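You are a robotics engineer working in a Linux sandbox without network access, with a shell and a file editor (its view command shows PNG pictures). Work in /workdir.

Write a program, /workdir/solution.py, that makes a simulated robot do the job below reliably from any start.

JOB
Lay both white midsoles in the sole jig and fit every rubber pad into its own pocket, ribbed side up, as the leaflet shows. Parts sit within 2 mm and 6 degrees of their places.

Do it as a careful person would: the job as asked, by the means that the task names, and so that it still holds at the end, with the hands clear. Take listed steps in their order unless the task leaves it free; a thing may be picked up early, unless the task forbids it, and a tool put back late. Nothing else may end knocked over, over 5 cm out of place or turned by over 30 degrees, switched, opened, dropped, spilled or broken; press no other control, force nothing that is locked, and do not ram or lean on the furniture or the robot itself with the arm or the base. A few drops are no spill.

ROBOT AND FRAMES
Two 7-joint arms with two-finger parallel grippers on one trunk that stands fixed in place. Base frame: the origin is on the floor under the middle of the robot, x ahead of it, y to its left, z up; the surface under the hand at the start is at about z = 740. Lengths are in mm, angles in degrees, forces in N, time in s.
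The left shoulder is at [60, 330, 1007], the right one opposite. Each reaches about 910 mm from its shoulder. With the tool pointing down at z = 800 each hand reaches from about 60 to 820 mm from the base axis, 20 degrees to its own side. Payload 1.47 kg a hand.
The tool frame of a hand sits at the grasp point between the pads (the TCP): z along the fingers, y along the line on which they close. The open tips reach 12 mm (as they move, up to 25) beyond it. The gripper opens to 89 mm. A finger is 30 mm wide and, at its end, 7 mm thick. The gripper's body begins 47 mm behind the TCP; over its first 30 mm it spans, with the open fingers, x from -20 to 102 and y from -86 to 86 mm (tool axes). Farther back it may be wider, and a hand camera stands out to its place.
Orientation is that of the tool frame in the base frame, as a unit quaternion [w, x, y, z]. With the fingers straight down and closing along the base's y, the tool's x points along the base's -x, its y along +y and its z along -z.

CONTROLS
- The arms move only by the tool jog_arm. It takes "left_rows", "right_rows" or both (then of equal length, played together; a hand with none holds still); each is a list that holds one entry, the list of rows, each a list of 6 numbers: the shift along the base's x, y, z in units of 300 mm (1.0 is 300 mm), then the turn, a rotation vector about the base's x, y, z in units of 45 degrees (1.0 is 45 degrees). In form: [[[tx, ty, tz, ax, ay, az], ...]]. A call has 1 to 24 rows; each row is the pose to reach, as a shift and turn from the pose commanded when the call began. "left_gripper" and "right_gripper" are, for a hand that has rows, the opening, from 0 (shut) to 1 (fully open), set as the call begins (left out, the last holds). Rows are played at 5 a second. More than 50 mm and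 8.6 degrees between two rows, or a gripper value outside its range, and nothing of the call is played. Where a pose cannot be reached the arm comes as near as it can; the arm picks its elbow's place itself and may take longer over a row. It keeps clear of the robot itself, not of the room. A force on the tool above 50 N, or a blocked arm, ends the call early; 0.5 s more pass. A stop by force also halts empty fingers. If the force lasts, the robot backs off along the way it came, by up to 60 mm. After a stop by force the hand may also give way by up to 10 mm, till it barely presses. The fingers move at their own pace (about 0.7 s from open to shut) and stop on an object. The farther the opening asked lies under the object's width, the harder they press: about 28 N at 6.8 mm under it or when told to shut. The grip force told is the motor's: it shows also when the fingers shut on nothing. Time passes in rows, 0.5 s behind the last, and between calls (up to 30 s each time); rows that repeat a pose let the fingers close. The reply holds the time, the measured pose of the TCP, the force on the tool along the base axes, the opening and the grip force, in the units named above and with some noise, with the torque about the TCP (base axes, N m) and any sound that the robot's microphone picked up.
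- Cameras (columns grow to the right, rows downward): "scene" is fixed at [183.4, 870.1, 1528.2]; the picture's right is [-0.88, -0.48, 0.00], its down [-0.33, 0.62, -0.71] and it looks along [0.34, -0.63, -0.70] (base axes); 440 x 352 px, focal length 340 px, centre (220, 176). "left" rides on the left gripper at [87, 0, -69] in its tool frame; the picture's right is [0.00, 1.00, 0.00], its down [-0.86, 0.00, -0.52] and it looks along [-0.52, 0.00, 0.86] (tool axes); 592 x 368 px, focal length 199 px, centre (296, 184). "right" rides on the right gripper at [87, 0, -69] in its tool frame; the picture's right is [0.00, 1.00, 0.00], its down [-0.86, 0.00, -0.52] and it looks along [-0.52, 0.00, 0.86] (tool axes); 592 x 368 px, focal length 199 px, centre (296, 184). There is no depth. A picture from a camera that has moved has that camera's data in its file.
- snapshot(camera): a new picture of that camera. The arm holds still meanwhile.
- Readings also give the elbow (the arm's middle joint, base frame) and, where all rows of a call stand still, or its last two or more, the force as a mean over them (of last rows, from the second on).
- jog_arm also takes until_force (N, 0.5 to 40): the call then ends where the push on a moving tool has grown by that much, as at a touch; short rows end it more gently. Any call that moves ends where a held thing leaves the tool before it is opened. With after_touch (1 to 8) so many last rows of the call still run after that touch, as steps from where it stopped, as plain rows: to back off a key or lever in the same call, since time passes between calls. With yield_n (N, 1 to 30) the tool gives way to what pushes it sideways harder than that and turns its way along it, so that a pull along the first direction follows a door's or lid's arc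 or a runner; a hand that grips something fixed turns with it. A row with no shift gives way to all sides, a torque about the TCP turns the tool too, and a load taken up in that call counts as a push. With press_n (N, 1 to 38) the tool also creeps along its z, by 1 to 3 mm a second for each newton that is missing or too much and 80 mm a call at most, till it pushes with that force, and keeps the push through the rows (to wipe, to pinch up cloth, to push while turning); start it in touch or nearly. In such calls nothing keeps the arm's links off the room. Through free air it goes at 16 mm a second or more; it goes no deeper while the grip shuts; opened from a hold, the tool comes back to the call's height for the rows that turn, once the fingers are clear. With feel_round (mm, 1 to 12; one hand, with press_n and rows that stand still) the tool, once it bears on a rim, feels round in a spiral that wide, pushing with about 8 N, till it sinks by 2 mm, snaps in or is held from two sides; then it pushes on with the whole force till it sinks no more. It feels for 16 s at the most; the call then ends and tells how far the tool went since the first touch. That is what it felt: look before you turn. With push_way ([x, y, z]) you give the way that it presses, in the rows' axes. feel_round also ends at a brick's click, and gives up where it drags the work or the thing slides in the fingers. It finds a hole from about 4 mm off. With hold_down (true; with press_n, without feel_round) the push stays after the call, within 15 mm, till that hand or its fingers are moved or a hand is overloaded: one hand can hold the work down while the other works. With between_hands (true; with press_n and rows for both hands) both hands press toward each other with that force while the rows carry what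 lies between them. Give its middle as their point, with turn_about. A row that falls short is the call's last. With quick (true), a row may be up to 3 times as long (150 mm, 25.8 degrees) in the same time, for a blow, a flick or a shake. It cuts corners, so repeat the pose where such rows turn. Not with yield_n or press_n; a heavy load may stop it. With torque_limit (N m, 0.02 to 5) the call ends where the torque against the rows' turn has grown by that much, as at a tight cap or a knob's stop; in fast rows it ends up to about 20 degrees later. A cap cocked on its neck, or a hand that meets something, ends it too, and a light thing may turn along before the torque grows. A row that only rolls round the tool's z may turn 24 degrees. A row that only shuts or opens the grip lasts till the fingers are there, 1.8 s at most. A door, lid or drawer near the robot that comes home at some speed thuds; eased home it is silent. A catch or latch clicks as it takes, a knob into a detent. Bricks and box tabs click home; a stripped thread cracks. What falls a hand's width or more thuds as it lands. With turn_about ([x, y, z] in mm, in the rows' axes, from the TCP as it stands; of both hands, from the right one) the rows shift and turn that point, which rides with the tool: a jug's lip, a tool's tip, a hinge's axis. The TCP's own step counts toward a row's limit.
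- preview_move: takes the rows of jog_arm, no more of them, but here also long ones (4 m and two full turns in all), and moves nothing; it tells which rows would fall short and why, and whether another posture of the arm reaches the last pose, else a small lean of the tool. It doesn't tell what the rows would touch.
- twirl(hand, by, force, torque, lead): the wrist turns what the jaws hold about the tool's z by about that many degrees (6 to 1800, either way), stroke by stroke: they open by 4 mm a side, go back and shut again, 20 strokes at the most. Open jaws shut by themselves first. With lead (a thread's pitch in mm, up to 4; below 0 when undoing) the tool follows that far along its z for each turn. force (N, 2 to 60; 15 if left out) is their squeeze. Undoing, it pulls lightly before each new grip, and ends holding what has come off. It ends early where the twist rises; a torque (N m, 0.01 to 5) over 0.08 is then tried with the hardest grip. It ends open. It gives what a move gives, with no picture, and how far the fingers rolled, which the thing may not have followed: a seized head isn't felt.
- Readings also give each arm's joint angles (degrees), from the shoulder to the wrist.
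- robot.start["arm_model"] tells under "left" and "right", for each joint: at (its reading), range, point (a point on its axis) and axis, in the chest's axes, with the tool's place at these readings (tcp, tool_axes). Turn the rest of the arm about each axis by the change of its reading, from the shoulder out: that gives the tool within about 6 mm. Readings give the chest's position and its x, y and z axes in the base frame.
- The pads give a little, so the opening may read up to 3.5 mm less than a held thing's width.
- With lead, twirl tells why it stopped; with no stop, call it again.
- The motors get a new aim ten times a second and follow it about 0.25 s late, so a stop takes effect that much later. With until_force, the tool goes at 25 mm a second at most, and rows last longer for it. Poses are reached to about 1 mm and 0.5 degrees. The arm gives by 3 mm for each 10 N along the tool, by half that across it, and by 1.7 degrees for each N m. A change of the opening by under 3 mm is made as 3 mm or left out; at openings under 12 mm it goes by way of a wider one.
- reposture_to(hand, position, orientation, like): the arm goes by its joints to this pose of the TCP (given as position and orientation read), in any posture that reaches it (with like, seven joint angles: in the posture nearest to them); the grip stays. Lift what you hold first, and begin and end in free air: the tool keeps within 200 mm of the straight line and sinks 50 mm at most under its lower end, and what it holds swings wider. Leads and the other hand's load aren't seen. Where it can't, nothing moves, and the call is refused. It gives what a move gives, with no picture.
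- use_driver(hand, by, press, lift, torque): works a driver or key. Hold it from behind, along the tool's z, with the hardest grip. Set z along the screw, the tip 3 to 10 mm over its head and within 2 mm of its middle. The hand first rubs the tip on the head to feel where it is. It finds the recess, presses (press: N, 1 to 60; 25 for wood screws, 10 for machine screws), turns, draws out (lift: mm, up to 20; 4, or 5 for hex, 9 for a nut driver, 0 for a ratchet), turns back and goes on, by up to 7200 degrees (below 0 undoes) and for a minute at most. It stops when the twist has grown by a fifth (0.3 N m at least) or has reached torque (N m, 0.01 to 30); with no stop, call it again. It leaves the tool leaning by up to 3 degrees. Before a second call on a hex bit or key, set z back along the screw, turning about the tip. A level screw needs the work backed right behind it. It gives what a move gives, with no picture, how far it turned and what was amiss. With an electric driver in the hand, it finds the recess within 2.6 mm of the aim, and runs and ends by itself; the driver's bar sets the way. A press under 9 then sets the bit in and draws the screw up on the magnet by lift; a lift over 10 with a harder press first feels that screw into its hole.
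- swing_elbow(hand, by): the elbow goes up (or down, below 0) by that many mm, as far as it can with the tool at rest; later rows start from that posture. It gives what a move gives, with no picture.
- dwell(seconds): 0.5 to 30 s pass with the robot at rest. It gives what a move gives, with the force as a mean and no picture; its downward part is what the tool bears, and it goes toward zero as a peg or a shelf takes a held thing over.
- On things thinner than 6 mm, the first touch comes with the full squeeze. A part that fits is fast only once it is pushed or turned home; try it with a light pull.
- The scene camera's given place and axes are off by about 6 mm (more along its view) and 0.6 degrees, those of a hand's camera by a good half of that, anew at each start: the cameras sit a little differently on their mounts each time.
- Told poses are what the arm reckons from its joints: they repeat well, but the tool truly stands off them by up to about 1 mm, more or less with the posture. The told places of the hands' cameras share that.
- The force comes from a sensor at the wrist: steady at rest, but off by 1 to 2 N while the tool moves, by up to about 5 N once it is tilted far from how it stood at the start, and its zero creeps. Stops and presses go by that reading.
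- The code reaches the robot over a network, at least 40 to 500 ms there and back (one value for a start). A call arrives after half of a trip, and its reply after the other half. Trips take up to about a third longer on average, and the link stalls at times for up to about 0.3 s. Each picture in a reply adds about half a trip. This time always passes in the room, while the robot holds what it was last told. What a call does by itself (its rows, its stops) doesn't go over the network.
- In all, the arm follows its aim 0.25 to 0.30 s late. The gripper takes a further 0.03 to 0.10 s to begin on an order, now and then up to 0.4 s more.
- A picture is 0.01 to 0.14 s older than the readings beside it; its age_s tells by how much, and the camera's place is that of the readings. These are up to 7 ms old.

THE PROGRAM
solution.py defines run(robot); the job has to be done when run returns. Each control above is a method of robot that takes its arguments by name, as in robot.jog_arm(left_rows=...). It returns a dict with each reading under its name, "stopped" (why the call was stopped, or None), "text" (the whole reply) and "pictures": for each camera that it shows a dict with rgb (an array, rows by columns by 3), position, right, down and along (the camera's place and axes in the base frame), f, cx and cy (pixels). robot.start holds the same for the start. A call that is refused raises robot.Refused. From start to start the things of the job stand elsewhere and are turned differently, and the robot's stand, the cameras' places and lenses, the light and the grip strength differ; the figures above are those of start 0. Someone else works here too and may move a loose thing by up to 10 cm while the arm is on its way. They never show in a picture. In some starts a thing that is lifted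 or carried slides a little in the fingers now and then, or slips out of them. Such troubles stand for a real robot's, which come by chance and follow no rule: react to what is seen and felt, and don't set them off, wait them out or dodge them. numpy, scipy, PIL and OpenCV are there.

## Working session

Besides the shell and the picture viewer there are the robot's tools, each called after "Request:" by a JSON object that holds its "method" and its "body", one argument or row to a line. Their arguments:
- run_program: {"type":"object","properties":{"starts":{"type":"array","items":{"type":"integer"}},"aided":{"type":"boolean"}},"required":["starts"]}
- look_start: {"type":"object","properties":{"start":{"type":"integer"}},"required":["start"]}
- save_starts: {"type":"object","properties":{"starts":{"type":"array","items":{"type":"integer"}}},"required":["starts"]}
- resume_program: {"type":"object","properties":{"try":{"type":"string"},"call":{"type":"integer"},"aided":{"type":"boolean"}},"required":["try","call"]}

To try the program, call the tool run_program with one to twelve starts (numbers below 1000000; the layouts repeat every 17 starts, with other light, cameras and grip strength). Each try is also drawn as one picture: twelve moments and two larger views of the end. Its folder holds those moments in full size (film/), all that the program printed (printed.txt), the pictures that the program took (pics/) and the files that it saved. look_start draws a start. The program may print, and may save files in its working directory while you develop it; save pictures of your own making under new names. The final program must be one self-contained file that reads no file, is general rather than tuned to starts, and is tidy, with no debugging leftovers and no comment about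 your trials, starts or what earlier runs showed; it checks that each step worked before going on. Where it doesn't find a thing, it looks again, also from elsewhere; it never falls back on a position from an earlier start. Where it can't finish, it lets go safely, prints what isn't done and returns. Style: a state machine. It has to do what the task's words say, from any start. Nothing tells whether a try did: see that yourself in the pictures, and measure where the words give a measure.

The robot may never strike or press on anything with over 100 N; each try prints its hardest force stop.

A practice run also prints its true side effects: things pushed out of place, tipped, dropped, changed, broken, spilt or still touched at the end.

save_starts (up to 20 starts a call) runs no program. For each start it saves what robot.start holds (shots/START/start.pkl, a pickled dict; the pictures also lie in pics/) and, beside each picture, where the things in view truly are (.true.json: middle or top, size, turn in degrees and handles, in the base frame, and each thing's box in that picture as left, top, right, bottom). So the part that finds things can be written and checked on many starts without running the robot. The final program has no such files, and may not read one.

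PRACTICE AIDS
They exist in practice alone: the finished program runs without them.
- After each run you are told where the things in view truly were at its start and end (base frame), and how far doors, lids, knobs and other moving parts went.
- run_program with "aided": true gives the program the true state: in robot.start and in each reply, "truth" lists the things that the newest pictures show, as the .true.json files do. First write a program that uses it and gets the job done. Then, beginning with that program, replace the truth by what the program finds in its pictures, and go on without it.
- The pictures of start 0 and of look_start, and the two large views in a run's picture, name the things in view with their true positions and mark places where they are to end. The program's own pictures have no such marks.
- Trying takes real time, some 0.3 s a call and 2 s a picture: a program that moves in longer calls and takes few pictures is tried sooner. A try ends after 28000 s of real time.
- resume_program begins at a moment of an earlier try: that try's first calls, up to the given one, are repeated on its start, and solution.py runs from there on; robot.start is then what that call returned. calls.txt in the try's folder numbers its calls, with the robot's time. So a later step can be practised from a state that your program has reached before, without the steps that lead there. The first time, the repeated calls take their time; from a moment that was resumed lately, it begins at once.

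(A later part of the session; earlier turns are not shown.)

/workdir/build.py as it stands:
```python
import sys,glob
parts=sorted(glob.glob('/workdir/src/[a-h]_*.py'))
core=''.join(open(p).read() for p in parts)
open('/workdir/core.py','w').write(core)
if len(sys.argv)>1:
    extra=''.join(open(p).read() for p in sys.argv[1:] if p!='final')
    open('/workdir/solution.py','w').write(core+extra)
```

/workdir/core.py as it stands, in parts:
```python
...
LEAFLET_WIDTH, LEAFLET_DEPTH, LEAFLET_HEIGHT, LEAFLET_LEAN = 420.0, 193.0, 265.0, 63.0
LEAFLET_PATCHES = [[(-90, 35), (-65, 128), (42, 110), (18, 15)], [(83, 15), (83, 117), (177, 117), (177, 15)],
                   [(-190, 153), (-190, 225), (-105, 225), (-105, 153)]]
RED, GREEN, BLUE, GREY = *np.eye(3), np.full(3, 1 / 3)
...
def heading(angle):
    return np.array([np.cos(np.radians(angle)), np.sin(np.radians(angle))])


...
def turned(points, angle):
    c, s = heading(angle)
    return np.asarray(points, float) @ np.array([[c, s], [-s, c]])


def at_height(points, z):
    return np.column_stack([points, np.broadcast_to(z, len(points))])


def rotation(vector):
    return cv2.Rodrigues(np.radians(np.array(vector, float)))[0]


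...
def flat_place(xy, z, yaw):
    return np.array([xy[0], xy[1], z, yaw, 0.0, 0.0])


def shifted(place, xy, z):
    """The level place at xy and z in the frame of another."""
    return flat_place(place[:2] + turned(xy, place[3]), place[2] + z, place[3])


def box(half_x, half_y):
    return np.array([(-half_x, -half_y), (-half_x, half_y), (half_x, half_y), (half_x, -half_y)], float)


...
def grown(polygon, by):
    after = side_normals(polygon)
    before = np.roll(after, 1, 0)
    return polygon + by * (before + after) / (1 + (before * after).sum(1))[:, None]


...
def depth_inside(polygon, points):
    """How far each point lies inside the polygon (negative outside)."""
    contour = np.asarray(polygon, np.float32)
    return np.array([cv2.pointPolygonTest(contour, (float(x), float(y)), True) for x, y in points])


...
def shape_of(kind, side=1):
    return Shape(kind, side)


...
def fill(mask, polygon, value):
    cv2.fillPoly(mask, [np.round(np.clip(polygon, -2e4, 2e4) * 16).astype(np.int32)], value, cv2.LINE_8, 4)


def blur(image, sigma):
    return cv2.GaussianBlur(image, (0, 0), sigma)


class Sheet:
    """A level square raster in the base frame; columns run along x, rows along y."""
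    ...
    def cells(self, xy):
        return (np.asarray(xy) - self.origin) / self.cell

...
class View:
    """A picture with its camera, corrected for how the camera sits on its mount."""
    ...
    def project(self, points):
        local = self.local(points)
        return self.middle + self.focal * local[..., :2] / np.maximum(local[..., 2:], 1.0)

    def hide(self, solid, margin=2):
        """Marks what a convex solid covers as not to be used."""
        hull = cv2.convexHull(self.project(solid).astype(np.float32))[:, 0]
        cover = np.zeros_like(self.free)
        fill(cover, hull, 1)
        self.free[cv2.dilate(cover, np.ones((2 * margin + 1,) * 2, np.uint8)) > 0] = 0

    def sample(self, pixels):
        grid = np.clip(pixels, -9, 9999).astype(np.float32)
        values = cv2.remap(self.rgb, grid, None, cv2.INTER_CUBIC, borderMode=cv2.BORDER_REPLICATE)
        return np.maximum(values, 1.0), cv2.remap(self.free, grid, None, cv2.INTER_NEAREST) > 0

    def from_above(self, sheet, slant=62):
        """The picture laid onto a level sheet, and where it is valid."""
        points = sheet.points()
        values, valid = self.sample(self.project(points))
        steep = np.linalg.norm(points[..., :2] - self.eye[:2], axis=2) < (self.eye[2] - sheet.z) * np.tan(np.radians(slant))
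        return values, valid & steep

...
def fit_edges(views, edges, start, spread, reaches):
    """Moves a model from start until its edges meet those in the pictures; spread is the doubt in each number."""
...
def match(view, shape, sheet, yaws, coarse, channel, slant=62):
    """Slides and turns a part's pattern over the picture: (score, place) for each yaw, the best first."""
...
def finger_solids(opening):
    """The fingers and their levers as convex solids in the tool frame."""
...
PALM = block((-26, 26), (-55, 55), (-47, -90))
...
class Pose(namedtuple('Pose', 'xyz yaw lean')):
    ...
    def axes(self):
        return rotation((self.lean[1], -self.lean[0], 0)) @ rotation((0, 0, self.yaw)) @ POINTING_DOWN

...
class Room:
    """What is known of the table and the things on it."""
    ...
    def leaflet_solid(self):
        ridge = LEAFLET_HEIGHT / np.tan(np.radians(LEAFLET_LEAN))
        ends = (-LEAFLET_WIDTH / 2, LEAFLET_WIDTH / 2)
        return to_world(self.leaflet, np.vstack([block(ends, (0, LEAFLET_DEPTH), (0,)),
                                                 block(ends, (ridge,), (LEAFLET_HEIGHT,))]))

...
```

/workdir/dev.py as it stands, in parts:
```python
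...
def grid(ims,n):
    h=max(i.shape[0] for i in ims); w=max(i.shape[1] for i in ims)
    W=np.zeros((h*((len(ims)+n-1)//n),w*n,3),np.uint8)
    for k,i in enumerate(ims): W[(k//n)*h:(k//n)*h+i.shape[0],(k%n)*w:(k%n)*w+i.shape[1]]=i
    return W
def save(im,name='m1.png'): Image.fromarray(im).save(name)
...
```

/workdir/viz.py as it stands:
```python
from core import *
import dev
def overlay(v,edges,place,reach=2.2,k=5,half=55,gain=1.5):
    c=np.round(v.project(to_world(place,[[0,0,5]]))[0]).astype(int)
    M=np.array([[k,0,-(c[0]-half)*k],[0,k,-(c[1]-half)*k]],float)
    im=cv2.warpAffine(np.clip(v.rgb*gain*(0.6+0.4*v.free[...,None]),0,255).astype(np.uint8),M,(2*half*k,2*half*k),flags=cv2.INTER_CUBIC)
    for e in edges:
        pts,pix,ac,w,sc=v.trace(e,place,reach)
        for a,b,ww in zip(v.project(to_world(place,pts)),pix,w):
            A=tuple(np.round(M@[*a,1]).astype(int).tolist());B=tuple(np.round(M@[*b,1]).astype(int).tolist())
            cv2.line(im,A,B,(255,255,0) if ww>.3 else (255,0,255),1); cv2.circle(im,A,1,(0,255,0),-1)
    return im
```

Request:
{"method": "run_program", "body": {
  "starts": [0,2,3,4,5,6,8,9,11,13,14,16],
  "aided": true
}}

```text
start 0: the program ran to its end; ended at 149 s after 90 calls; force stops 0; side effects: none; picture: runs/011_start0/film.png
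truly, at the start (base frame, mm): sole jig middle [590.0, 160.0, 753.0], turned -90.0 degrees; midsole middle [596.0, 399.0, 749.0], turned -91.0 degrees; heel pad middle [743.0, 335.0, 745.0], turned 177.0 degrees; arch plate middle [451.0, 467.0, 745.0], turned -98.0 degrees; inner ball pad middle [855.0, -191.0, 745.0], turned -113.0 degrees; outer ball pad middle [522.0, 590.0, 745.0], turned 97.0 degrees; flex pad middle [681.0, -231.0, 745.0], turned 11.0 degrees; toe pad middle [536.0, 523.0, 745.0], turned -37.0 degrees; midsole middle [615.0, -32.0, 749.0], turned -97.0 degrees; heel pad middle [706.0, -142.0, 745.0], turned -112.0 degrees; arch plate middle [457.0, -59.0, 745.0], turned -91.0 degrees; inner ball pad middle [750.0, 405.0, 745.0], turned 122.0 degrees; outer ball pad middle [778.0, -110.0, 745.0], turned 101.0 degrees; flex pad middle [322.0, 522.0, 745.0], turned 160.0 degrees; toe pad middle [485.0, -160.0, 745.0], turned 137.0 degrees
truly, at the end (base frame, mm): sole jig middle [590.0, 160.0, 753.0], turned -90.0 degrees; midsole middle [596.0, 399.0, 749.0], turned -91.0 degrees; heel pad middle [743.0, 335.0, 745.0], turned 177.0 degrees; arch plate middle [451.0, 467.0, 745.0], turned -98.0 degrees; outer ball pad middle [522.0, 590.0, 745.0], turned 97.0 degrees; flex pad middle [681.0, -231.0, 745.0], turned 11.0 degrees; toe pad middle [536.0, 523.0, 745.0], turned -37.0 degrees; midsole middle [615.0, -32.0, 749.0], turned -97.0 degrees; arch plate middle [457.0, -59.0, 745.0], turned -91.0 degrees; inner ball pad middle [750.0, 405.0, 745.0], turned 122.0 degrees; flex pad middle [322.0, 522.0, 745.0], turned 160.0 degrees; toe pad middle [485.0, -160.0, 745.0], turned 137.0 degrees; heel lift middle [500.0, 678.0, 743.0],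 turned -88.0 degrees; rubber top piece middle [586.0, 678.0, 743.0], turned -93.0 degrees; heel lift middle [687.0, 678.0, 743.0], turned -85.0 degrees; heel lift middle [591.0, 770.0, 743.0], turned -85.0 degrees
leaflets [([888.0, 164.0, 873.0], -89.0)]

start 2: the program ran to its end; ended at 140 s after 88 calls; force stops 0; side effects: none; picture: runs/011_start2/film.png
truly, at the start (base frame, mm): sole jig middle [590.0, 110.0, 753.0], turned -90.0 degrees; midsole middle [590.0, 302.0, 749.0], turned -93.0 degrees; heel pad middle [636.0, 399.0, 745.0], turned 22.0 degrees; arch plate middle [522.0, 514.0, 745.0], turned -96.0 degrees; inner ball pad middle [380.0, 127.0, 745.0], turned 28.0 degrees; outer ball pad middle [743.0, 338.0, 745.0], turned -128.0 degrees; flex pad middle [563.0, -281.0, 745.0], turned -7.0 degrees; toe pad middle [600.0, 543.0, 745.0], turned 37.0 degrees; midsole middle [478.0, -93.0, 749.0], turned -89.0 degrees; heel pad middle [409.0, -247.0, 745.0], turned -34.0 degrees; arch plate middle [635.0, -132.0, 745.0], turned -57.0 degrees; inner ball pad middle [750.0, 424.0, 745.0], turned 42.0 degrees; outer ball pad middle [757.0, -161.0, 745.0], turned 38.0 degrees; flex pad middle [327.0, 282.0, 745.0], turned 147.0 degrees; toe pad middle [893.0, -174.0, 745.0], turned -143.0 degrees; leaflet middle [885.0, 123.0, 873.0], turned -89.0 degrees
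truly, at the end (base frame, mm): sole jig middle [590.0, 110.0, 753.0], turned -90.0 degrees; midsole middle [590.0, 302.0, 749.0], turned -93.0 degrees; heel pad middle [636.0, 399.0, 745.0], turned 22.0 degrees; inner ball pad middle [380.0, 127.0, 745.0], turned 28.0 degrees; outer ball pad middle [743.0, 338.0, 745.0], turned -128.0 degrees; flex pad middle [563.0, -281.0, 745.0], turned -7.0 degrees; toe pad middle [600.0, 543.0, 745.0], turned 37.0 degrees; midsole middle [478.0, -93.0, 749.0], turned -89.0 degrees; heel pad middle [409.0, -247.0, 745.0], turned -34.0 degrees; arch plate middle [635.0, -132.0, 745.0], turned -57.0 degrees; inner ball pad middle [750.0, 424.0, 745.0], turned 42.0 degrees; outer ball pad middle [757.0, -161.0, 745.0], turned 38.0 degrees; flex pad middle [327.0, 282.0, 745.0], turned 147.0 degrees; toe pad middle [893.0, -174.0, 745.0], turned -143.0 degrees; heel lift middle [500.0, 628.0, 743.0], turned -88.0 degrees; rubber top piece middle [586.0, 628.0, 743.0], turned -93.0 degrees
leaflets [([885.0, 123.0, 873.0], -89.0)]

start 3: the program ran to its end; ended at 135 s after 87 calls; force stops 0; side effects: none; picture: runs/011_start3/film.png
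truly, at the start (base frame, mm): sole jig middle [590.0, 160.0, 753.0], turned -90.0 degrees; midsole middle [608.0, 340.0, 749.0], turned -94.0 degrees; heel pad middle [595.0, 474.0, 745.0], turned 156.0 degrees; arch plate middle [489.0, 475.0, 745.0], turned 17.0 degrees; inner ball pad middle [812.0, -92.0, 745.0], turned 128.0 degrees; outer ball pad middle [355.0, 389.0, 745.0], turned 25.0 degrees; flex pad middle [710.0, -132.0, 745.0], turned 2.0 degrees; toe pad middle [613.0, 601.0, 745.0], turned 69.0 degrees; midsole middle [497.0, -30.0, 749.0], turned -86.0 degrees; heel pad middle [713.0, -208.0, 745.0], turned -59.0 degrees; arch plate middle [494.0, -136.0, 745.0], turned -95.0 degrees; inner ball pad middle [448.0, 589.0, 745.0], turned -67.0 degrees; outer ball pad middle [425.0, -147.0, 745.0], turned 134.0 degrees; flex pad middle [785.0, 516.0, 745.0], turned 152.0 degrees; toe pad middle [608.0, -170.0, 745.0], turned -93.0 degrees
truly, at the end (base frame, mm): sole jig middle [590.0, 160.0, 753.0], turned -90.0 degrees; midsole middle [608.0, 340.0, 749.0], turned -94.0 degrees; heel pad middle [595.0, 474.0, 745.0], turned 156.0 degrees; arch plate middle [489.0, 475.0, 745.0], turned 17.0 degrees; inner ball pad middle [812.0, -92.0, 745.0], turned 128.0 degrees; outer ball pad middle [355.0, 389.0, 745.0], turned 25.0 degrees; flex pad middle [710.0, -132.0, 745.0], turned 2.0 degrees; toe pad middle [613.0, 601.0, 745.0], turned 69.0 degrees; midsole middle [497.0, -30.0, 749.0], turned -86.0 degrees; heel pad middle [713.0, -208.0, 745.0], turned -59.0 degrees; arch plate middle [494.0, -136.0, 745.0], turned -95.0 degrees; inner ball pad middle [448.0, 589.0, 745.0], turned -67.0 degrees; outer ball pad middle [425.0, -147.0, 745.0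], turned 134.0 degrees; flex pad middle [785.0, 516.0, 745.0], turned 152.0 degrees; toe pad middle [608.0, -170.0, 745.0], turned -93.0 degrees; heel lift middle [500.0, 678.0, 743.0], turned -88.0 degrees
leaflets [([856.0, 182.0, 873.0], -86.0)]

start 4: the program ran to its end; ended at 131 s after 88 calls; force stops 0; side effects: none; picture: runs/011_start4/film.png
truly, at the start (base frame, mm): sole jig middle [590.0, -40.0, 753.0], turned -90.0 degrees; midsole middle [594.0, 197.0, 749.0], turned -99.0 degrees; heel pad middle [822.0, 382.0, 745.0], turned 14.0 degrees; arch plate middle [679.0, 314.0, 745.0], turned -136.0 degrees; inner ball pad middle [584.0, -337.0, 745.0], turned 23.0 degrees; outer ball pad middle [379.0, 161.0, 745.0], turned 44.0 degrees; flex pad middle [634.0, -396.0, 745.0], turned -2.0 degrees; toe pad middle [599.0, 372.0, 745.0], turned 131.0 degrees; midsole middle [590.0, -224.0, 749.0], turned -94.0 degrees; heel pad middle [770.0, -425.0, 745.0], turned 113.0 degrees; arch plate middle [424.0, -281.0, 745.0], turned -92.0 degrees; inner ball pad middle [793.0, 248.0, 745.0], turned -32.0 degrees; outer ball pad middle [343.0, -134.0, 745.0], turned -150.0 degrees; flex pad middle [406.0, 314.0, 745.0], turned -173.0 degrees; toe pad middle [466.0, -385.0, 745.0], turned 139.0 degrees; heel lift middle [500.0, 478.0, 743.0], turned -88.0 degrees
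truly, at the end (base frame, mm): sole jig middle [590.0, -40.0, 753.0], turned -90.0 degrees; midsole middle [594.0, 197.0, 749.0], turned -99.0 degrees; heel pad middle [822.0, 382.0, 745.0], turned 14.0 degrees; arch plate middle [679.0, 314.0, 745.0], turned -136.0 degrees; inner ball pad middle [584.0, -337.0, 745.0], turned 23.0 degrees; outer ball pad middle [379.0, 161.0, 745.0], turned 44.0 degrees; flex pad middle [634.0, -396.0, 745.0], turned -2.0 degrees; toe pad middle [599.0, 372.0, 745.0], turned 131.0 degrees; midsole middle [590.0, -224.0, 749.0], turned -94.0 degrees; heel pad middle [770.0, -425.0, 745.0], turned 113.0 degrees; arch plate middle [424.0, -281.0, 745.0], turned -92.0 degrees; inner ball pad middle [793.0, 248.0, 745.0], turned -32.0 degrees; outer ball pad middle [343.0, -134.0, 745.0], turned -150.0 degrees; flex pad middle [406.0, 314.0, 745.0], turned -173.0 degrees; toe pad middle [466.0, -385.0, 745.0], turned 139.0 degrees; heel lift middle [500.0, 478.0, 743.0], turned -88.0 degrees
leaflets [([856.0, -27.0, 873.0], -98.0)]

start 5: the program ran to its end; ended at 139 s after 88 calls; force stops 0; side effects: none; picture: runs/011_start5/film.png
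truly, at the start (base frame, mm): sole jig middle [590.0, -40.0, 753.0], turned -90.0 degrees; midsole middle [528.0, 178.0, 749.0], turned -92.0 degrees; heel pad middle [654.0, 263.0, 745.0], turned -177.0 degrees; arch plate middle [767.0, 377.0, 745.0], turned -23.0 degrees; inner ball pad middle [410.0, -355.0, 745.0], turned -144.0 degrees; outer ball pad middle [685.0, 385.0, 745.0], turned 69.0 degrees; flex pad middle [671.0, -429.0, 745.0], turned 7.0 degrees; toe pad middle [421.0, 334.0, 745.0], turned 19.0 degrees; midsole middle [549.0, -226.0, 749.0], turned -95.0 degrees; heel pad middle [873.0, -390.0, 745.0], turned -79.0 degrees; arch plate middle [513.0, -364.0, 745.0], turned -83.0 degrees; inner ball pad middle [676.0, 155.0, 745.0], turned 133.0 degrees; outer ball pad middle [819.0, -301.0, 745.0], turned 123.0 degrees; flex pad middle [413.0, 417.0, 745.0], turned -155.0 degrees; toe pad middle [605.0, -326.0, 745.0], turned -55.0 degrees
truly, at the end (base frame, mm): sole jig middle [590.0, -40.0, 753.0], turned -90.0 degrees; midsole middle [528.0, 178.0, 749.0], turned -92.0 degrees; heel pad middle [654.0, 263.0, 745.0], turned -177.0 degrees; arch plate middle [767.0, 377.0, 745.0], turned -23.0 degrees; inner ball pad middle [410.0, -355.0, 745.0], turned -144.0 degrees; outer ball pad middle [685.0, 385.0, 745.0], turned 69.0 degrees; flex pad middle [671.0, -429.0, 745.0], turned 7.0 degrees; toe pad middle [421.0, 334.0, 745.0], turned 19.0 degrees; midsole middle [549.0, -226.0, 749.0], turned -95.0 degrees; heel pad middle [873.0, -390.0, 745.0], turned -79.0 degrees; arch plate middle [513.0, -364.0, 745.0], turned -83.0 degrees; inner ball pad middle [676.0, 155.0, 745.0], turned 133.0 degrees; outer ball pad middle [819.0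, -301.0, 745.0], turned 123.0 degrees; flex pad middle [413.0, 417.0, 745.0], turned -155.0 degrees; toe pad middle [605.0, -326.0, 745.0], turned -55.0 degrees; heel lift middle [500.0, 478.0, 743.0], turned -88.0 degrees
leaflets [([888.0, 0.0, 873.0], -89.0)]

start 6: the program ran to its end; ended at 147 s after 88 calls; force stops 0; side effects: none; picture: runs/011_start6/film.png
truly, at the start (base frame, mm): sole jig middle [627.0, 130.0, 753.0], turned -174.0 degrees; midsole middle [324.0, 331.0, 749.0], turned -9.0 degrees; heel pad middle [663.0, 436.0, 745.0], turned 84.0 degrees; arch plate middle [765.0, 412.0, 745.0], turned 151.0 degrees; inner ball pad middle [564.0, -261.0, 745.0], turned -18.0 degrees; outer ball pad middle [663.0, 321.0, 745.0], turned -79.0 degrees; flex pad middle [588.0, -188.0, 745.0], turned 29.0 degrees; toe pad middle [432.0, 109.0, 745.0], turned 64.0 degrees; midsole middle [602.0, -86.0, 749.0], turned -97.0 degrees; heel pad middle [796.0, -215.0, 745.0], turned 32.0 degrees; arch plate middle [441.0, -114.0, 745.0], turned -95.0 degrees; inner ball pad middle [506.0, 452.0, 745.0], turned 42.0 degrees; outer ball pad middle [317.0, -93.0, 745.0], turned -103.0 degrees; flex pad middle [850.0, 396.0, 745.0], turned 159.0 degrees; toe pad middle [678.0, -182.0, 745.0], turned -34.0 degrees
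truly, at the end (base frame, mm): sole jig middle [627.0, 130.0, 753.0], turned -174.0 degrees; midsole middle [324.0, 331.0, 749.0], turned -9.0 degrees; heel pad middle [663.0, 436.0, 745.0], turned 84.0 degrees; arch plate middle [765.0, 412.0, 745.0], turned 151.0 degrees; inner ball pad middle [564.0, -261.0, 745.0], turned -18.0 degrees; outer ball pad middle [663.0, 321.0, 745.0], turned -79.0 degrees; flex pad middle [588.0, -188.0, 745.0], turned 29.0 degrees; toe pad middle [432.0, 109.0, 745.0], turned 64.0 degrees; midsole middle [658.0, -69.0, 749.0], turned -100.0 degrees; heel pad middle [796.0, -215.0, 745.0], turned 32.0 degrees; arch plate middle [441.0, -114.0, 745.0], turned -95.0 degrees; inner ball pad middle [506.0, 452.0, 745.0], turned 42.0 degrees; outer ball pad middle [317.0, -93.0, 745.0], turned -103.0 degrees; flex pad middle [850.0, 396.0, 745.0], turned 159.0 degrees; toe pad middle [678.0, -182.0, 745.0], turned -34.0 degrees; heel lift middle [500.0, 628.0, 743.0], turned -88.0 degrees
leaflets [([893.0, 123.0, 873.0], -88.0)]

start 8: the program ran to its end; ended at 151 s after 88 calls; force stops 0; side effects: none; picture: runs/011_start8/film.png
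truly, at the start (base frame, mm): sole jig middle [640.0, 60.0, 753.0], turned -90.0 degrees; midsole middle [678.0, 253.0, 749.0], turned -92.0 degrees; heel pad middle [482.0, 327.0, 745.0], turned 141.0 degrees; arch plate middle [615.0, 458.0, 745.0], turned 57.0 degrees; inner ball pad middle [786.0, -211.0, 745.0], turned -133.0 degrees; outer ball pad middle [650.0, 384.0, 745.0], turned -93.0 degrees; flex pad middle [659.0, -199.0, 745.0], turned 22.0 degrees; toe pad middle [579.0, 346.0, 745.0], turned -40.0 degrees; midsole middle [481.0, -129.0, 749.0], turned 99.0 degrees; heel pad middle [404.0, -242.0, 745.0], turned -67.0 degrees; arch plate middle [569.0, -252.0, 745.0], turned -100.0 degrees; inner ball pad middle [831.0, 408.0, 745.0], turned -22.0 degrees; outer ball pad middle [772.0, -147.0, 745.0], turned 38.0 degrees; flex pad middle [512.0, 466.0, 745.0], turned 3.0 degrees; toe pad middle [675.0, -305.0, 745.0], turned 14.0 degrees
truly, at the end (base frame, mm): sole jig middle [640.0, 60.0, 753.0], turned -90.0 degrees; midsole middle [678.0, 253.0, 749.0], turned -92.0 degrees; heel pad middle [482.0, 327.0, 745.0], turned 141.0 degrees; arch plate middle [615.0, 458.0, 745.0], turned 57.0 degrees; inner ball pad middle [786.0, -211.0, 745.0], turned -133.0 degrees; outer ball pad middle [650.0, 384.0, 745.0], turned -93.0 degrees; flex pad middle [659.0, -199.0, 745.0], turned 22.0 degrees; toe pad middle [579.0, 346.0, 745.0], turned -40.0 degrees; midsole middle [481.0, -129.0, 749.0], turned 99.0 degrees; heel pad middle [404.0, -242.0, 745.0], turned -67.0 degrees; arch plate middle [569.0, -252.0, 745.0], turned -100.0 degrees; inner ball pad middle [831.0, 408.0, 745.0], turned -22.0 degrees; outer ball pad middle [719.0, -99.0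, 745.0], turned 47.0 degrees; flex pad middle [512.0, 466.0, 745.0], turned 3.0 degrees; toe pad middle [675.0, -305.0, 745.0], turned 14.0 degrees; heel lift middle [550.0, 578.0, 743.0], turned -88.0 degrees
leaflets [([924.0, 155.0, 873.0], -92.0)]

start 9: the program ran to its end; ended at 144 s after 87 calls; force stops 0; side effects: none; picture: runs/011_start9/film.png
truly, at the start (base frame, mm): sole jig middle [590.0, -40.0, 753.0], turned -90.0 degrees; midsole middle [500.0, 165.0, 749.0], turned -89.0 degrees; heel pad middle [382.0, -54.0, 745.0], turned 137.0 degrees; arch plate middle [751.0, 392.0, 745.0], turned 56.0 degrees; inner ball pad middle [620.0, -305.0, 745.0], turned 174.0 degrees; outer ball pad middle [449.0, 308.0, 745.0], turned 49.0 degrees; flex pad middle [537.0, -397.0, 745.0], turned 38.0 degrees; toe pad middle [522.0, 274.0, 745.0], turned 104.0 degrees; midsole middle [586.0, -222.0, 749.0], turned -89.0 degrees; heel pad middle [920.0, -377.0, 745.0], turned 115.0 degrees; arch plate middle [433.0, -241.0, 745.0], turned -78.0 degrees; inner ball pad middle [640.0, 267.0, 745.0], turned -155.0 degrees; outer ball pad middle [801.0, -308.0, 745.0], turned -163.0 degrees; flex pad middle [381.0, 58.0, 745.0], turned 136.0 degrees; toe pad middle [407.0, -171.0, 745.0], turned -64.0 degrees
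truly, at the end (base frame, mm): sole jig middle [634.0, -7.0, 753.0], turned -90.0 degrees; midsole middle [500.0, 165.0, 749.0], turned -89.0 degrees; heel pad middle [382.0, -54.0, 745.0], turned 137.0 degrees; arch plate middle [751.0, 392.0, 745.0], turned 56.0 degrees; inner ball pad middle [620.0, -305.0, 745.0], turned 174.0 degrees; outer ball pad middle [449.0, 308.0, 745.0], turned 49.0 degrees; flex pad middle [537.0, -397.0, 745.0], turned 38.0 degrees; toe pad middle [522.0, 274.0, 745.0], turned 104.0 degrees; midsole middle [586.0, -222.0, 749.0], turned -89.0 degrees; heel pad middle [920.0, -377.0, 745.0], turned 115.0 degrees; arch plate middle [433.0, -241.0, 745.0], turned -78.0 degrees; inner ball pad middle [640.0, 267.0, 745.0], turned -155.0 degrees; outer ball pad middle [801.0, -308.0, 745.0], turned -163.0 degrees; flex pad middle [381.0, 58.0, 745.0], turned 136.0 degrees; toe pad middle [407.0, -171.0, 745.0], turned -64.0 degrees; heel lift middle [500.0, 478.0, 743.0], turned -88.0 degrees
leaflets [([869.0, 28.0, 873.0], -88.0)]

start 11: the program ran to its end; ended at 135 s after 87 calls; force stops 0; side effects: none; picture: runs/011_start11/film.png
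truly, at the start (base frame, mm): sole jig middle [590.0, -40.0, 753.0], turned -90.0 degrees; midsole middle [512.0, 182.0, 749.0], turned -85.0 degrees; heel pad middle [390.0, 42.0, 745.0], turned 60.0 degrees; arch plate middle [705.0, 132.0, 745.0], turned -124.0 degrees; inner ball pad middle [901.0, -300.0, 745.0], turned 122.0 degrees; outer ball pad middle [408.0, 271.0, 745.0], turned -10.0 degrees; flex pad middle [657.0, -422.0, 745.0], turned 9.0 degrees; toe pad middle [530.0, 353.0, 745.0], turned 120.0 degrees; midsole middle [508.0, -234.0, 749.0], turned -100.0 degrees; heel pad middle [506.0, -414.0, 745.0], turned 153.0 degrees; arch plate middle [470.0, -331.0, 745.0], turned -90.0 degrees; inner ball pad middle [803.0, 237.0, 745.0], turned 68.0 degrees; outer ball pad middle [664.0, -279.0, 745.0], turned 163.0 degrees; flex pad middle [702.0, 223.0, 745.0], turned -115.0 degrees; toe pad middle [339.0, -404.0, 745.0], turned -88.0 degrees
truly, at the end (base frame, mm): sole jig middle [590.0, -40.0, 753.0], turned -90.0 degrees; midsole middle [512.0, 182.0, 749.0], turned -85.0 degrees; heel pad middle [390.0, 42.0, 745.0], turned 60.0 degrees; arch plate middle [705.0, 132.0, 745.0], turned -124.0 degrees; inner ball pad middle [901.0, -300.0, 745.0], turned 122.0 degrees; outer ball pad middle [408.0, 271.0, 745.0], turned -10.0 degrees; flex pad middle [657.0, -422.0, 745.0], turned 9.0 degrees; toe pad middle [530.0, 353.0, 745.0], turned 120.0 degrees; midsole middle [456.0, -220.0, 749.0], turned -100.0 degrees; heel pad middle [506.0, -414.0, 745.0], turned 153.0 degrees; arch plate middle [470.0, -331.0, 745.0], turned -90.0 degrees; inner ball pad middle [803.0, 237.0, 745.0], turned 68.0 degrees; outer ball pad middle [664.0, -279.0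, 745.0], turned 163.0 degrees; flex pad middle [702.0, 223.0, 745.0], turned -115.0 degrees; toe pad middle [339.0, -404.0, 745.0], turned -88.0 degrees; heel lift middle [500.0, 478.0, 743.0], turned -88.0 degrees
leaflets [([889.0, -40.0, 873.0], -90.0)]

start 13: the program ran to its end; ended at 155 s after 89 calls; force stops 0; side effects: none; picture: runs/011_start13/film.png
truly, at the start (base frame, mm): sole jig middle [640.0, 10.0, 753.0], turned -90.0 degrees; midsole middle [546.0, 212.0, 749.0], turned -84.0 degrees; heel pad middle [769.0, 383.0, 745.0], turned -51.0 degrees; arch plate middle [580.0, 338.0, 745.0], turned 75.0 degrees; inner ball pad middle [903.0, -229.0, 745.0], turned -131.0 degrees; outer ball pad middle [476.0, 5.0, 745.0], turned 94.0 degrees; flex pad middle [734.0, -290.0, 745.0], turned 22.0 degrees; toe pad middle [582.0, 429.0, 745.0], turned -134.0 degrees; midsole middle [611.0, -184.0, 749.0], turned -87.0 degrees; heel pad middle [847.0, -368.0, 745.0], turned -169.0 degrees; arch plate middle [559.0, -268.0, 745.0], turned -67.0 degrees; inner ball pad middle [891.0, 371.0, 745.0], turned -25.0 degrees; outer ball pad middle [437.0, -357.0, 745.0], turned 147.0 degrees; flex pad middle [503.0, 353.0, 745.0], turned 118.0 degrees; toe pad middle [574.0, -346.0, 745.0], turned -153.0 degrees
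truly, at the end (base frame, mm): sole jig middle [640.0, 10.0, 753.0], turned -90.0 degrees; midsole middle [546.0, 212.0, 749.0], turned -84.0 degrees; heel pad middle [769.0, 383.0, 745.0], turned -51.0 degrees; arch plate middle [580.0, 338.0, 745.0], turned 75.0 degrees; inner ball pad middle [903.0, -229.0, 745.0], turned -131.0 degrees; outer ball pad middle [476.0, 5.0, 745.0], turned 94.0 degrees; toe pad middle [582.0, 429.0, 745.0], turned -134.0 degrees; midsole middle [611.0, -184.0, 749.0], turned -87.0 degrees; heel pad middle [847.0, -368.0, 745.0], turned -169.0 degrees; arch plate middle [559.0, -268.0, 745.0], turned -67.0 degrees; inner ball pad middle [891.0, 371.0, 745.0], turned -25.0 degrees; outer ball pad middle [437.0, -357.0, 745.0], turned 147.0 degrees; flex pad middle [503.0, 353.0, 745.0], turned 118.0 degrees; toe pad middle [574.0, -346.0, 745.0], turned -153.0 degrees; heel lift middle [550.0, 528.0, 743.0], turned -88.0 degrees; rubber top piece middle [636.0, 528.0, 743.0], turned -93.0 degrees
leaflets [([911.0, 45.0, 873.0], -83.0)]

start 14: the program ran to its end; ended at 137 s after 89 calls; force stops 0; side effects: none; picture: runs/011_start14/film.png
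truly, at the start (base frame, mm): sole jig middle [590.0, 60.0, 753.0], turned -90.0 degrees; midsole middle [607.0, 269.0, 749.0], turned -89.0 degrees; heel pad middle [571.0, 476.0, 745.0], turned 179.0 degrees; arch plate middle [878.0, 301.0, 745.0], turned -31.0 degrees; inner ball pad middle [674.0, -223.0, 745.0], turned -81.0 degrees; outer ball pad middle [582.0, 409.0, 745.0], turned 29.0 degrees; flex pad middle [570.0, -296.0, 745.0], turned 11.0 degrees; toe pad middle [321.0, 209.0, 745.0], turned 101.0 degrees; midsole middle [599.0, -138.0, 749.0], turned -93.0 degrees; heel pad middle [461.0, -343.0, 745.0], turned 93.0 degrees; arch plate middle [506.0, -236.0, 745.0], turned -89.0 degrees; inner ball pad middle [483.0, 362.0, 745.0], turned 119.0 degrees; outer ball pad middle [449.0, -160.0, 745.0], turned -37.0 degrees; flex pad middle [872.0, 370.0, 745.0], turned -20.0 degrees; toe pad middle [329.0, -25.0, 745.0], turned 131.0 degrees
truly, at the end (base frame, mm): sole jig middle [590.0, 60.0, 753.0], turned -90.0 degrees; midsole middle [607.0, 269.0, 749.0], turned -89.0 degrees; heel pad middle [571.0, 476.0, 745.0], turned 179.0 degrees; arch plate middle [878.0, 301.0, 745.0], turned -31.0 degrees; inner ball pad middle [674.0, -223.0, 745.0], turned -81.0 degrees; outer ball pad middle [582.0, 409.0, 745.0], turned 29.0 degrees; flex pad middle [570.0, -296.0, 745.0], turned 11.0 degrees; toe pad middle [321.0, 209.0, 745.0], turned 101.0 degrees; midsole middle [599.0, -138.0, 749.0], turned -93.0 degrees; heel pad middle [461.0, -343.0, 745.0], turned 93.0 degrees; arch plate middle [506.0, -236.0, 745.0], turned -89.0 degrees; inner ball pad middle [483.0, 362.0, 745.0], turned 119.0 degrees; outer ball pad middle [449.0, -160.0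, 745.0], turned -37.0 degrees; flex pad middle [872.0, 370.0, 745.0], turned -20.0 degrees; toe pad middle [329.0, -25.0, 745.0], turned 131.0 degrees; heel lift middle [500.0, 578.0, 743.0], turned -88.0 degrees
off survey right [ 660. -100. 1035.   -4.    0.    0.] [1.7 0.  0.3] [10. 13.] [   8.8   41.3   24.8   49.6  -16.    92.  -148.5]
leaflets [([862.0, 7.0, 873.0], -92.0)]

start 16: the program ran to its end; ended at 170 s after 89 calls; force stops 0; side effects: none; picture: runs/011_start16/film.png
truly, at the start (base frame, mm): sole jig middle [590.0, 60.0, 753.0], turned -90.0 degrees; midsole middle [580.0, 253.0, 749.0], turned -92.0 degrees; heel pad middle [588.0, 436.0, 745.0], turned 133.0 degrees; arch plate middle [481.0, 372.0, 745.0], turned 122.0 degrees; inner ball pad middle [682.0, -243.0, 745.0], turned 102.0 degrees; outer ball pad middle [439.0, 268.0, 745.0], turned 82.0 degrees; flex pad middle [500.0, -269.0, 745.0], turned 41.0 degrees; toe pad middle [810.0, 387.0, 745.0], turned 11.0 degrees; midsole middle [616.0, -120.0, 749.0], turned -94.0 degrees; heel pad middle [387.0, -153.0, 745.0], turned 69.0 degrees; arch plate middle [392.0, -221.0, 745.0], turned -115.0 degrees; inner ball pad middle [709.0, 389.0, 745.0], turned 86.0 degrees; outer ball pad middle [756.0, -270.0, 745.0], turned 23.0 degrees; flex pad middle [379.0, 484.0, 745.0], turned -146.0 degrees; toe pad middle [843.0, -177.0, 745.0], turned 172.0 degrees
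truly, at the end (base frame, mm): sole jig middle [540.0, 75.0, 753.0], turned -93.0 degrees; midsole middle [580.0, 253.0, 749.0], turned -92.0 degrees; heel pad middle [588.0, 436.0, 745.0], turned 133.0 degrees; arch plate middle [481.0, 372.0, 745.0], turned 122.0 degrees; outer ball pad middle [439.0, 268.0, 745.0], turned 82.0 degrees; flex pad middle [500.0, -269.0, 745.0], turned 41.0 degrees; toe pad middle [810.0, 387.0, 745.0], turned 11.0 degrees; midsole middle [616.0, -120.0, 749.0], turned -94.0 degrees; heel pad middle [387.0, -153.0, 745.0], turned 69.0 degrees; arch plate middle [392.0, -221.0, 745.0], turned -115.0 degrees; inner ball pad middle [709.0, 389.0, 745.0], turned 86.0 degrees; flex pad middle [379.0, 484.0, 745.0], turned -146.0 degrees; heel lift middle [500.0, 578.0, 743.0], turned -88.0 degrees; rubber top piece middle [586.0, 578.0, 743.0], turned -93.0 degrees; heel lift middle [502.0, 670.0, 743.0], turned -93.0 degrees; heel lift middle [590.0, 670.0, 743.0], turned -85.0 degrees
leaflets [([866.0, 87.0, 873.0], -97.0)]
```

```bash
cd /workdir && cat >> viz.py <<'E'
import pickle,glob
REC=['runs/010_start1']+sorted(glob.glob('runs/011_start*'),key=lambda s:int(s.split('start')[1]))
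def load(d): return pickle.load(open(d+'/log.pkl','rb'))
def mkview(l,mount=None):
    h=l['hand']; r=l['reply']; v=View(l['pic'],np.zeros(6) if mount is None else mount)
    R=Rotation.from_quat(np.roll(r[h+'_orientation'],-1)).as_matrix()
    for s in (*finger_solids(r[h+'_gripper_width']),PALM): v.hide(s@R.T+r[h+'_position'],7 if mount is None else 1)
    return v
E
python - <<'E'
from viz import *
D=load('runs/011_start4'); S=[l for l in D['log'] if l['tag']=='survey']
dev.save(dev.grid([l['pic']['rgb'] for l in S[:12]],3))
E
```

```text
(no output)
```

View /workdir/m1.png

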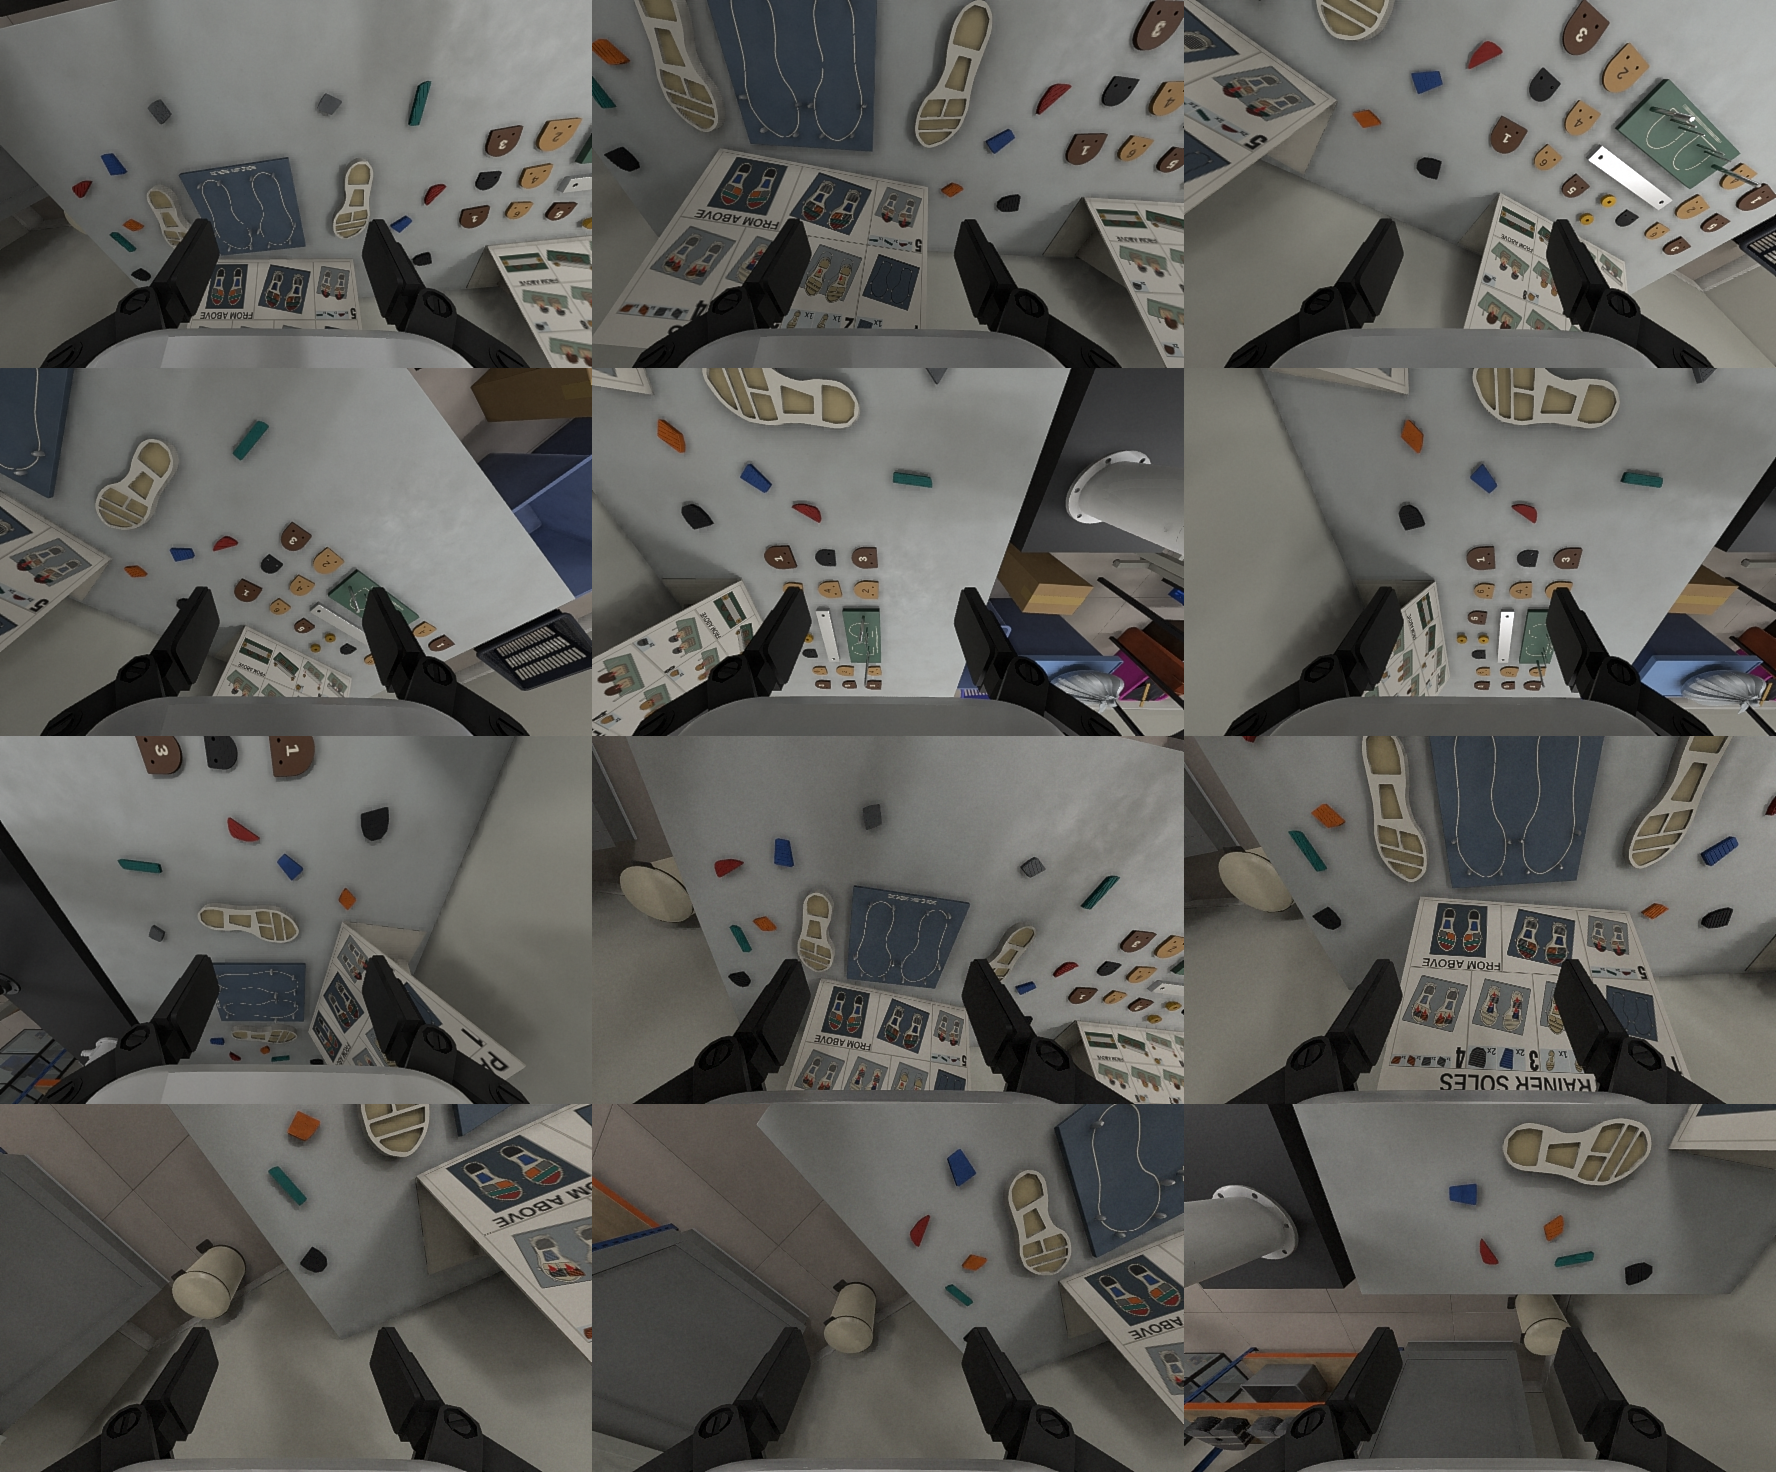

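```bash
cd /workdir && cat > src/e_find.py <<'E'

# ---------------------------------------------------------------- finding things

class Thing:
    """A loose part. Until it has been seen from near, only its kind and rough position are known."""

    def __init__(self, kind, place, score, side=None):
        self.kind, self.place, self.score, self.side = kind, place, score, side

    @property
    def shape(self):
        return shape_of(self.kind, self.side or 1)

    @property
    def footprint(self):
        if self.side is None:
            return self.place[:2] + self.shape.radius * np.array([heading(-a) for a in range(0, 360, 30)])
        return self.shape.footprint(self.place)


def find_leaflet(views, table):
    """The middle of the leaflet's front edge, found by the dark pictures on its sheet."""
    sheet = np.array(list(product(np.arange(-200.0, 201, 16), np.arange(8.0, 240, 14))))
    ink = np.max([depth_inside(patch, sheet) for patch in LEAFLET_PATCHES], 0).clip(-6, 6)
    c, s = heading(LEAFLET_LEAN)
    model = np.column_stack([sheet[:, 0], sheet[:, 1] * c, sheet[:, 1] * s])

    def scores(view, corners, yaw):
        points = at_height(corners, table)[:, None] + model @ rotation((0, 0, yaw)).T
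        colours, valid = view.sample(view.project(points))
        count = valid.sum(1, keepdims=True) + 1e-6
        a, b = ((part - (part * valid).sum(1, keepdims=True) / count) * valid for part in (-np.log(colours[..., 0]), ink))
        return (a * b).sum(1) / np.sqrt(((a * a).sum(1) + 1) * ((b * b).sum(1) + 1)) * np.sqrt(count[:, 0] / len(ink))

    centre, score = np.array([790.0, 0.0, -90.0]), 0.0
    for spans, steps in (((170, 400, 30), (20, 20, 6)), ((24, 24, 6), (4, 4, 1.5))):
        xs, ys, yaws = (np.arange(c - span, c + span + 0.1, step) for c, span, step in zip(centre, spans, steps))
        corners = np.array(list(product(xs, ys)))
        table_of_scores = np.array([np.sort([scores(view, corners, yaw) for view in views], 0)[-2:].mean(0) for yaw in yaws])
        turn, corner = np.unravel_index(table_of_scores.argmax(), table_of_scores.shape)
        centre, score = np.r_[corners[corner], yaws[turn]], table_of_scores.max()
    return flat_place(centre, table, centre[2]), score


def sheet_before(view, z, cell, half=420):
    """The stretch of table that a camera has well in view."""
    return Sheet(view.eye[:2] + 0.5 * view.axes[2, :2] * (view.eye[2] - z), half, z, cell)


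def find_jig(view, sheet):
    shape = shape_of('jig')
    score, place = match(view, shape, sheet, range(0, 360, 4), 7.0, RED)[0]
    return score, fit_edges([view], [*shape.edges, shape.rim], place, (9, 9, 5, 4, 0.7, 0.7), (9, 5, 3, 2))


def find_sole(view, side, sheet):
    shape = shape_of('sole', side)
    score, place = match(view, shape, sheet, range(0, 360, 5), 5.0, BLUE)[0]
    return score, fit_edges([view], shape.edges, place, (6, 6, 3, 4, 0.5, 0.5), (4, 2.5, 1.5))


def share_of_table(view, sheet, taken=()):
    """Each cell's colour as a share of the colour of the bare table around it, and where that is known."""
    colours, valid = view.from_above(sheet)
    bare = valid.astype(np.uint8)
    for outline in taken:
        fill(bare, sheet.cells(grown(outline, 5)), 0)
    small = (sheet.size // 4,) * 2
    logs, bare = (cv2.resize(part, small, interpolation=cv2.INTER_AREA) for part in (np.log(colours), bare.astype(np.float32)))
    weight = bare = (bare > 0.99).astype(np.float32)
    for sigma in (50, 35, 22):
        sigma /= 4 * sheet.cell
        table = blur(logs * weight[..., None], sigma) / (blur(weight, sigma)[..., None] + 1e-9)
        gap = logs - table
        weight = bare * (0.01 + ((gap.mean(2) > -0.12) & (np.ptp(gap, axis=2) < 0.2))).astype(np.float32)
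    return colours / np.exp(cv2.resize(table, (sheet.size,) * 2)), valid

E
python build.py; cat > t6.py <<'E'
from viz import *
import time
np.set_printoptions(linewidth=200,suppress=True,precision=2)
stats={}
for d in REC:
    D=load(d); S=[l for l in D['log'] if l['tag']=='survey']; V=[mkview(l) for l in S]; T=D['things']
    t0=time.time(); lf,sc=find_leaflet([V[i] for i in (1,2,8,9)],740.); t1=time.time()
    tl=[t for t in T if t['name']=='leaflet'][0]; tp=shifted(flat_place(tl['centre'],740,tl['yaw']),(0,-96.5),0)
    print(d,'leaflet',(lf-tp)[[0,1,3]],round(sc,2),round(t1-t0,1))
    room=Room(); room.leaflet=lf
    tj=[t for t in T if t['name']=='sole jig'][0]
    taken=[shape_of('jig').footprint(flat_place(tj['centre'],740,tj['yaw']))]+[turned(box(40,105),t['yaw'])+t['centre'][:2] for t in T if t['name']=='midsole']
    for v in V:
        v.hide(room.leaflet_solid(),3)
        sh=sheet_before(v,748,2.0); s,valid=share_of_table(v,sh,taken)
        for t in T:
            k=t['name'].split()[0] if t['name']!='heel lift' else 'lift'
            c=np.round(sh.cells(t['centre'][:2])).astype(int)
            if min(c)<12 or max(c)>sh.size-12 or not valid[c[1]-10:c[1]+11,c[0]-10:c[0]+11].all(): continue
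            x=np.median(s[c[1]-2:c[1]+3,c[0]-2:c[0]+3].reshape(-1,3),0); stats.setdefault(k,[]).append(np.r_[x.mean(),x/x.mean()])
for k,x in stats.items(): print(k,len(x),*np.percentile(x,[2,10,50,90,98],axis=0).T)
E
python t6.py
```

```text
runs/010_start1 leaflet [-0.5  2.   0. ] 0.64 3.0
runs/011_start0 leaflet [ 0.49 -2.32  0.5 ] 0.62 2.6
runs/011_start2 leaflet [ 7.49  2.68 -1.  ] 0.63 2.3
runs/011_start3 leaflet [ 4.26  4.73 -1.  ] 0.65 2.4
runs/011_start4 leaflet [ 3.56  1.57 -1.  ] 0.64 2.3
runs/011_start5 leaflet [ 4.49  1.68 -2.5 ] 0.63 2.6
runs/011_start6 leaflet [ 7.44  0.37 -0.5 ] 0.63 2.3
runs/011_start8 leaflet [4.44 1.63 0.5 ] 0.59 2.5
runs/011_start9 leaflet [ 3.44  3.37 -2.  ] 0.62 2.0
runs/011_start11 leaflet [ 3.5  4.  -1.5] 0.66 2.8
runs/011_start13 leaflet [ 0.78  6.76 -2.5 ] 0.64 2.3
runs/011_start14 leaflet [6.44 1.63 0.5 ] 0.64 2.2
runs/011_start16 leaflet [ 5.78  1.24 -2.  ] 0.66 2.2
sole 81 [52.02 54.75 64.59 86.74 94.56] [0.8  0.82 0.86 0.89 0.93] [0.99 1.   1.01 1.02 1.02] [1.06 1.1  1.13 1.16 1.2 ]
midsole 148 [0.69 0.75 0.86 1.23 1.34] [1.03 1.04 1.14 1.16 1.16] [1.   1.   1.03 1.04 1.05] [0.8  0.8  0.82 0.96 0.97]
outer 134 [0.47 0.52 0.55 0.58 0.6 ] [0.97 0.97 0.98 0.99 0.99] [0.98 0.99 0.99 1.   1.  ] [1.02 1.02 1.03 1.04 1.04]
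toe 120 [0.37 0.39 0.42 0.45 0.46] [1.64 1.68 1.79 1.9  1.93] [0.57 0.58 0.62 0.68 0.71] [0.5  0.52 0.58 0.64 0.66]
arch 136 [0.42 0.44 0.47 0.49 0.51] [0.52 0.54 0.58 0.64 0.66] [0.87 0.87 0.88 0.89 0.9 ] [1.45 1.48 1.54 1.58 1.6 ]
inner 142 [0.5  0.52 0.56 0.59 0.61] [1.66 1.7  1.77 1.81 1.83] [0.86 0.87 0.88 0.89 0.89] [0.29 0.31 0.35 0.42 0.46]
heel 139 [0.17 0.18 0.21 0.25 0.27] [0.96 0.97 0.99 1.01 1.02] [0.96 0.97 0.99 1.   1.01] [1.   1.   1.02 1.04 1.05]
flex 142 [0.38 0.42 0.44 0.47 0.64] [0.44 0.48 0.52 0.6  0.84] [1.08 1.2  1.25 1.27 1.29] [1.08 1.19 1.23 1.26 1.27]
lift 93 [0.4  0.48 0.87 1.09 1.13] [1.06 1.07 1.1  1.22 1.3 ] [0.95 0.98 1.   1.01 1.01] [0.73 0.82 0.9  0.93 0.94]
```

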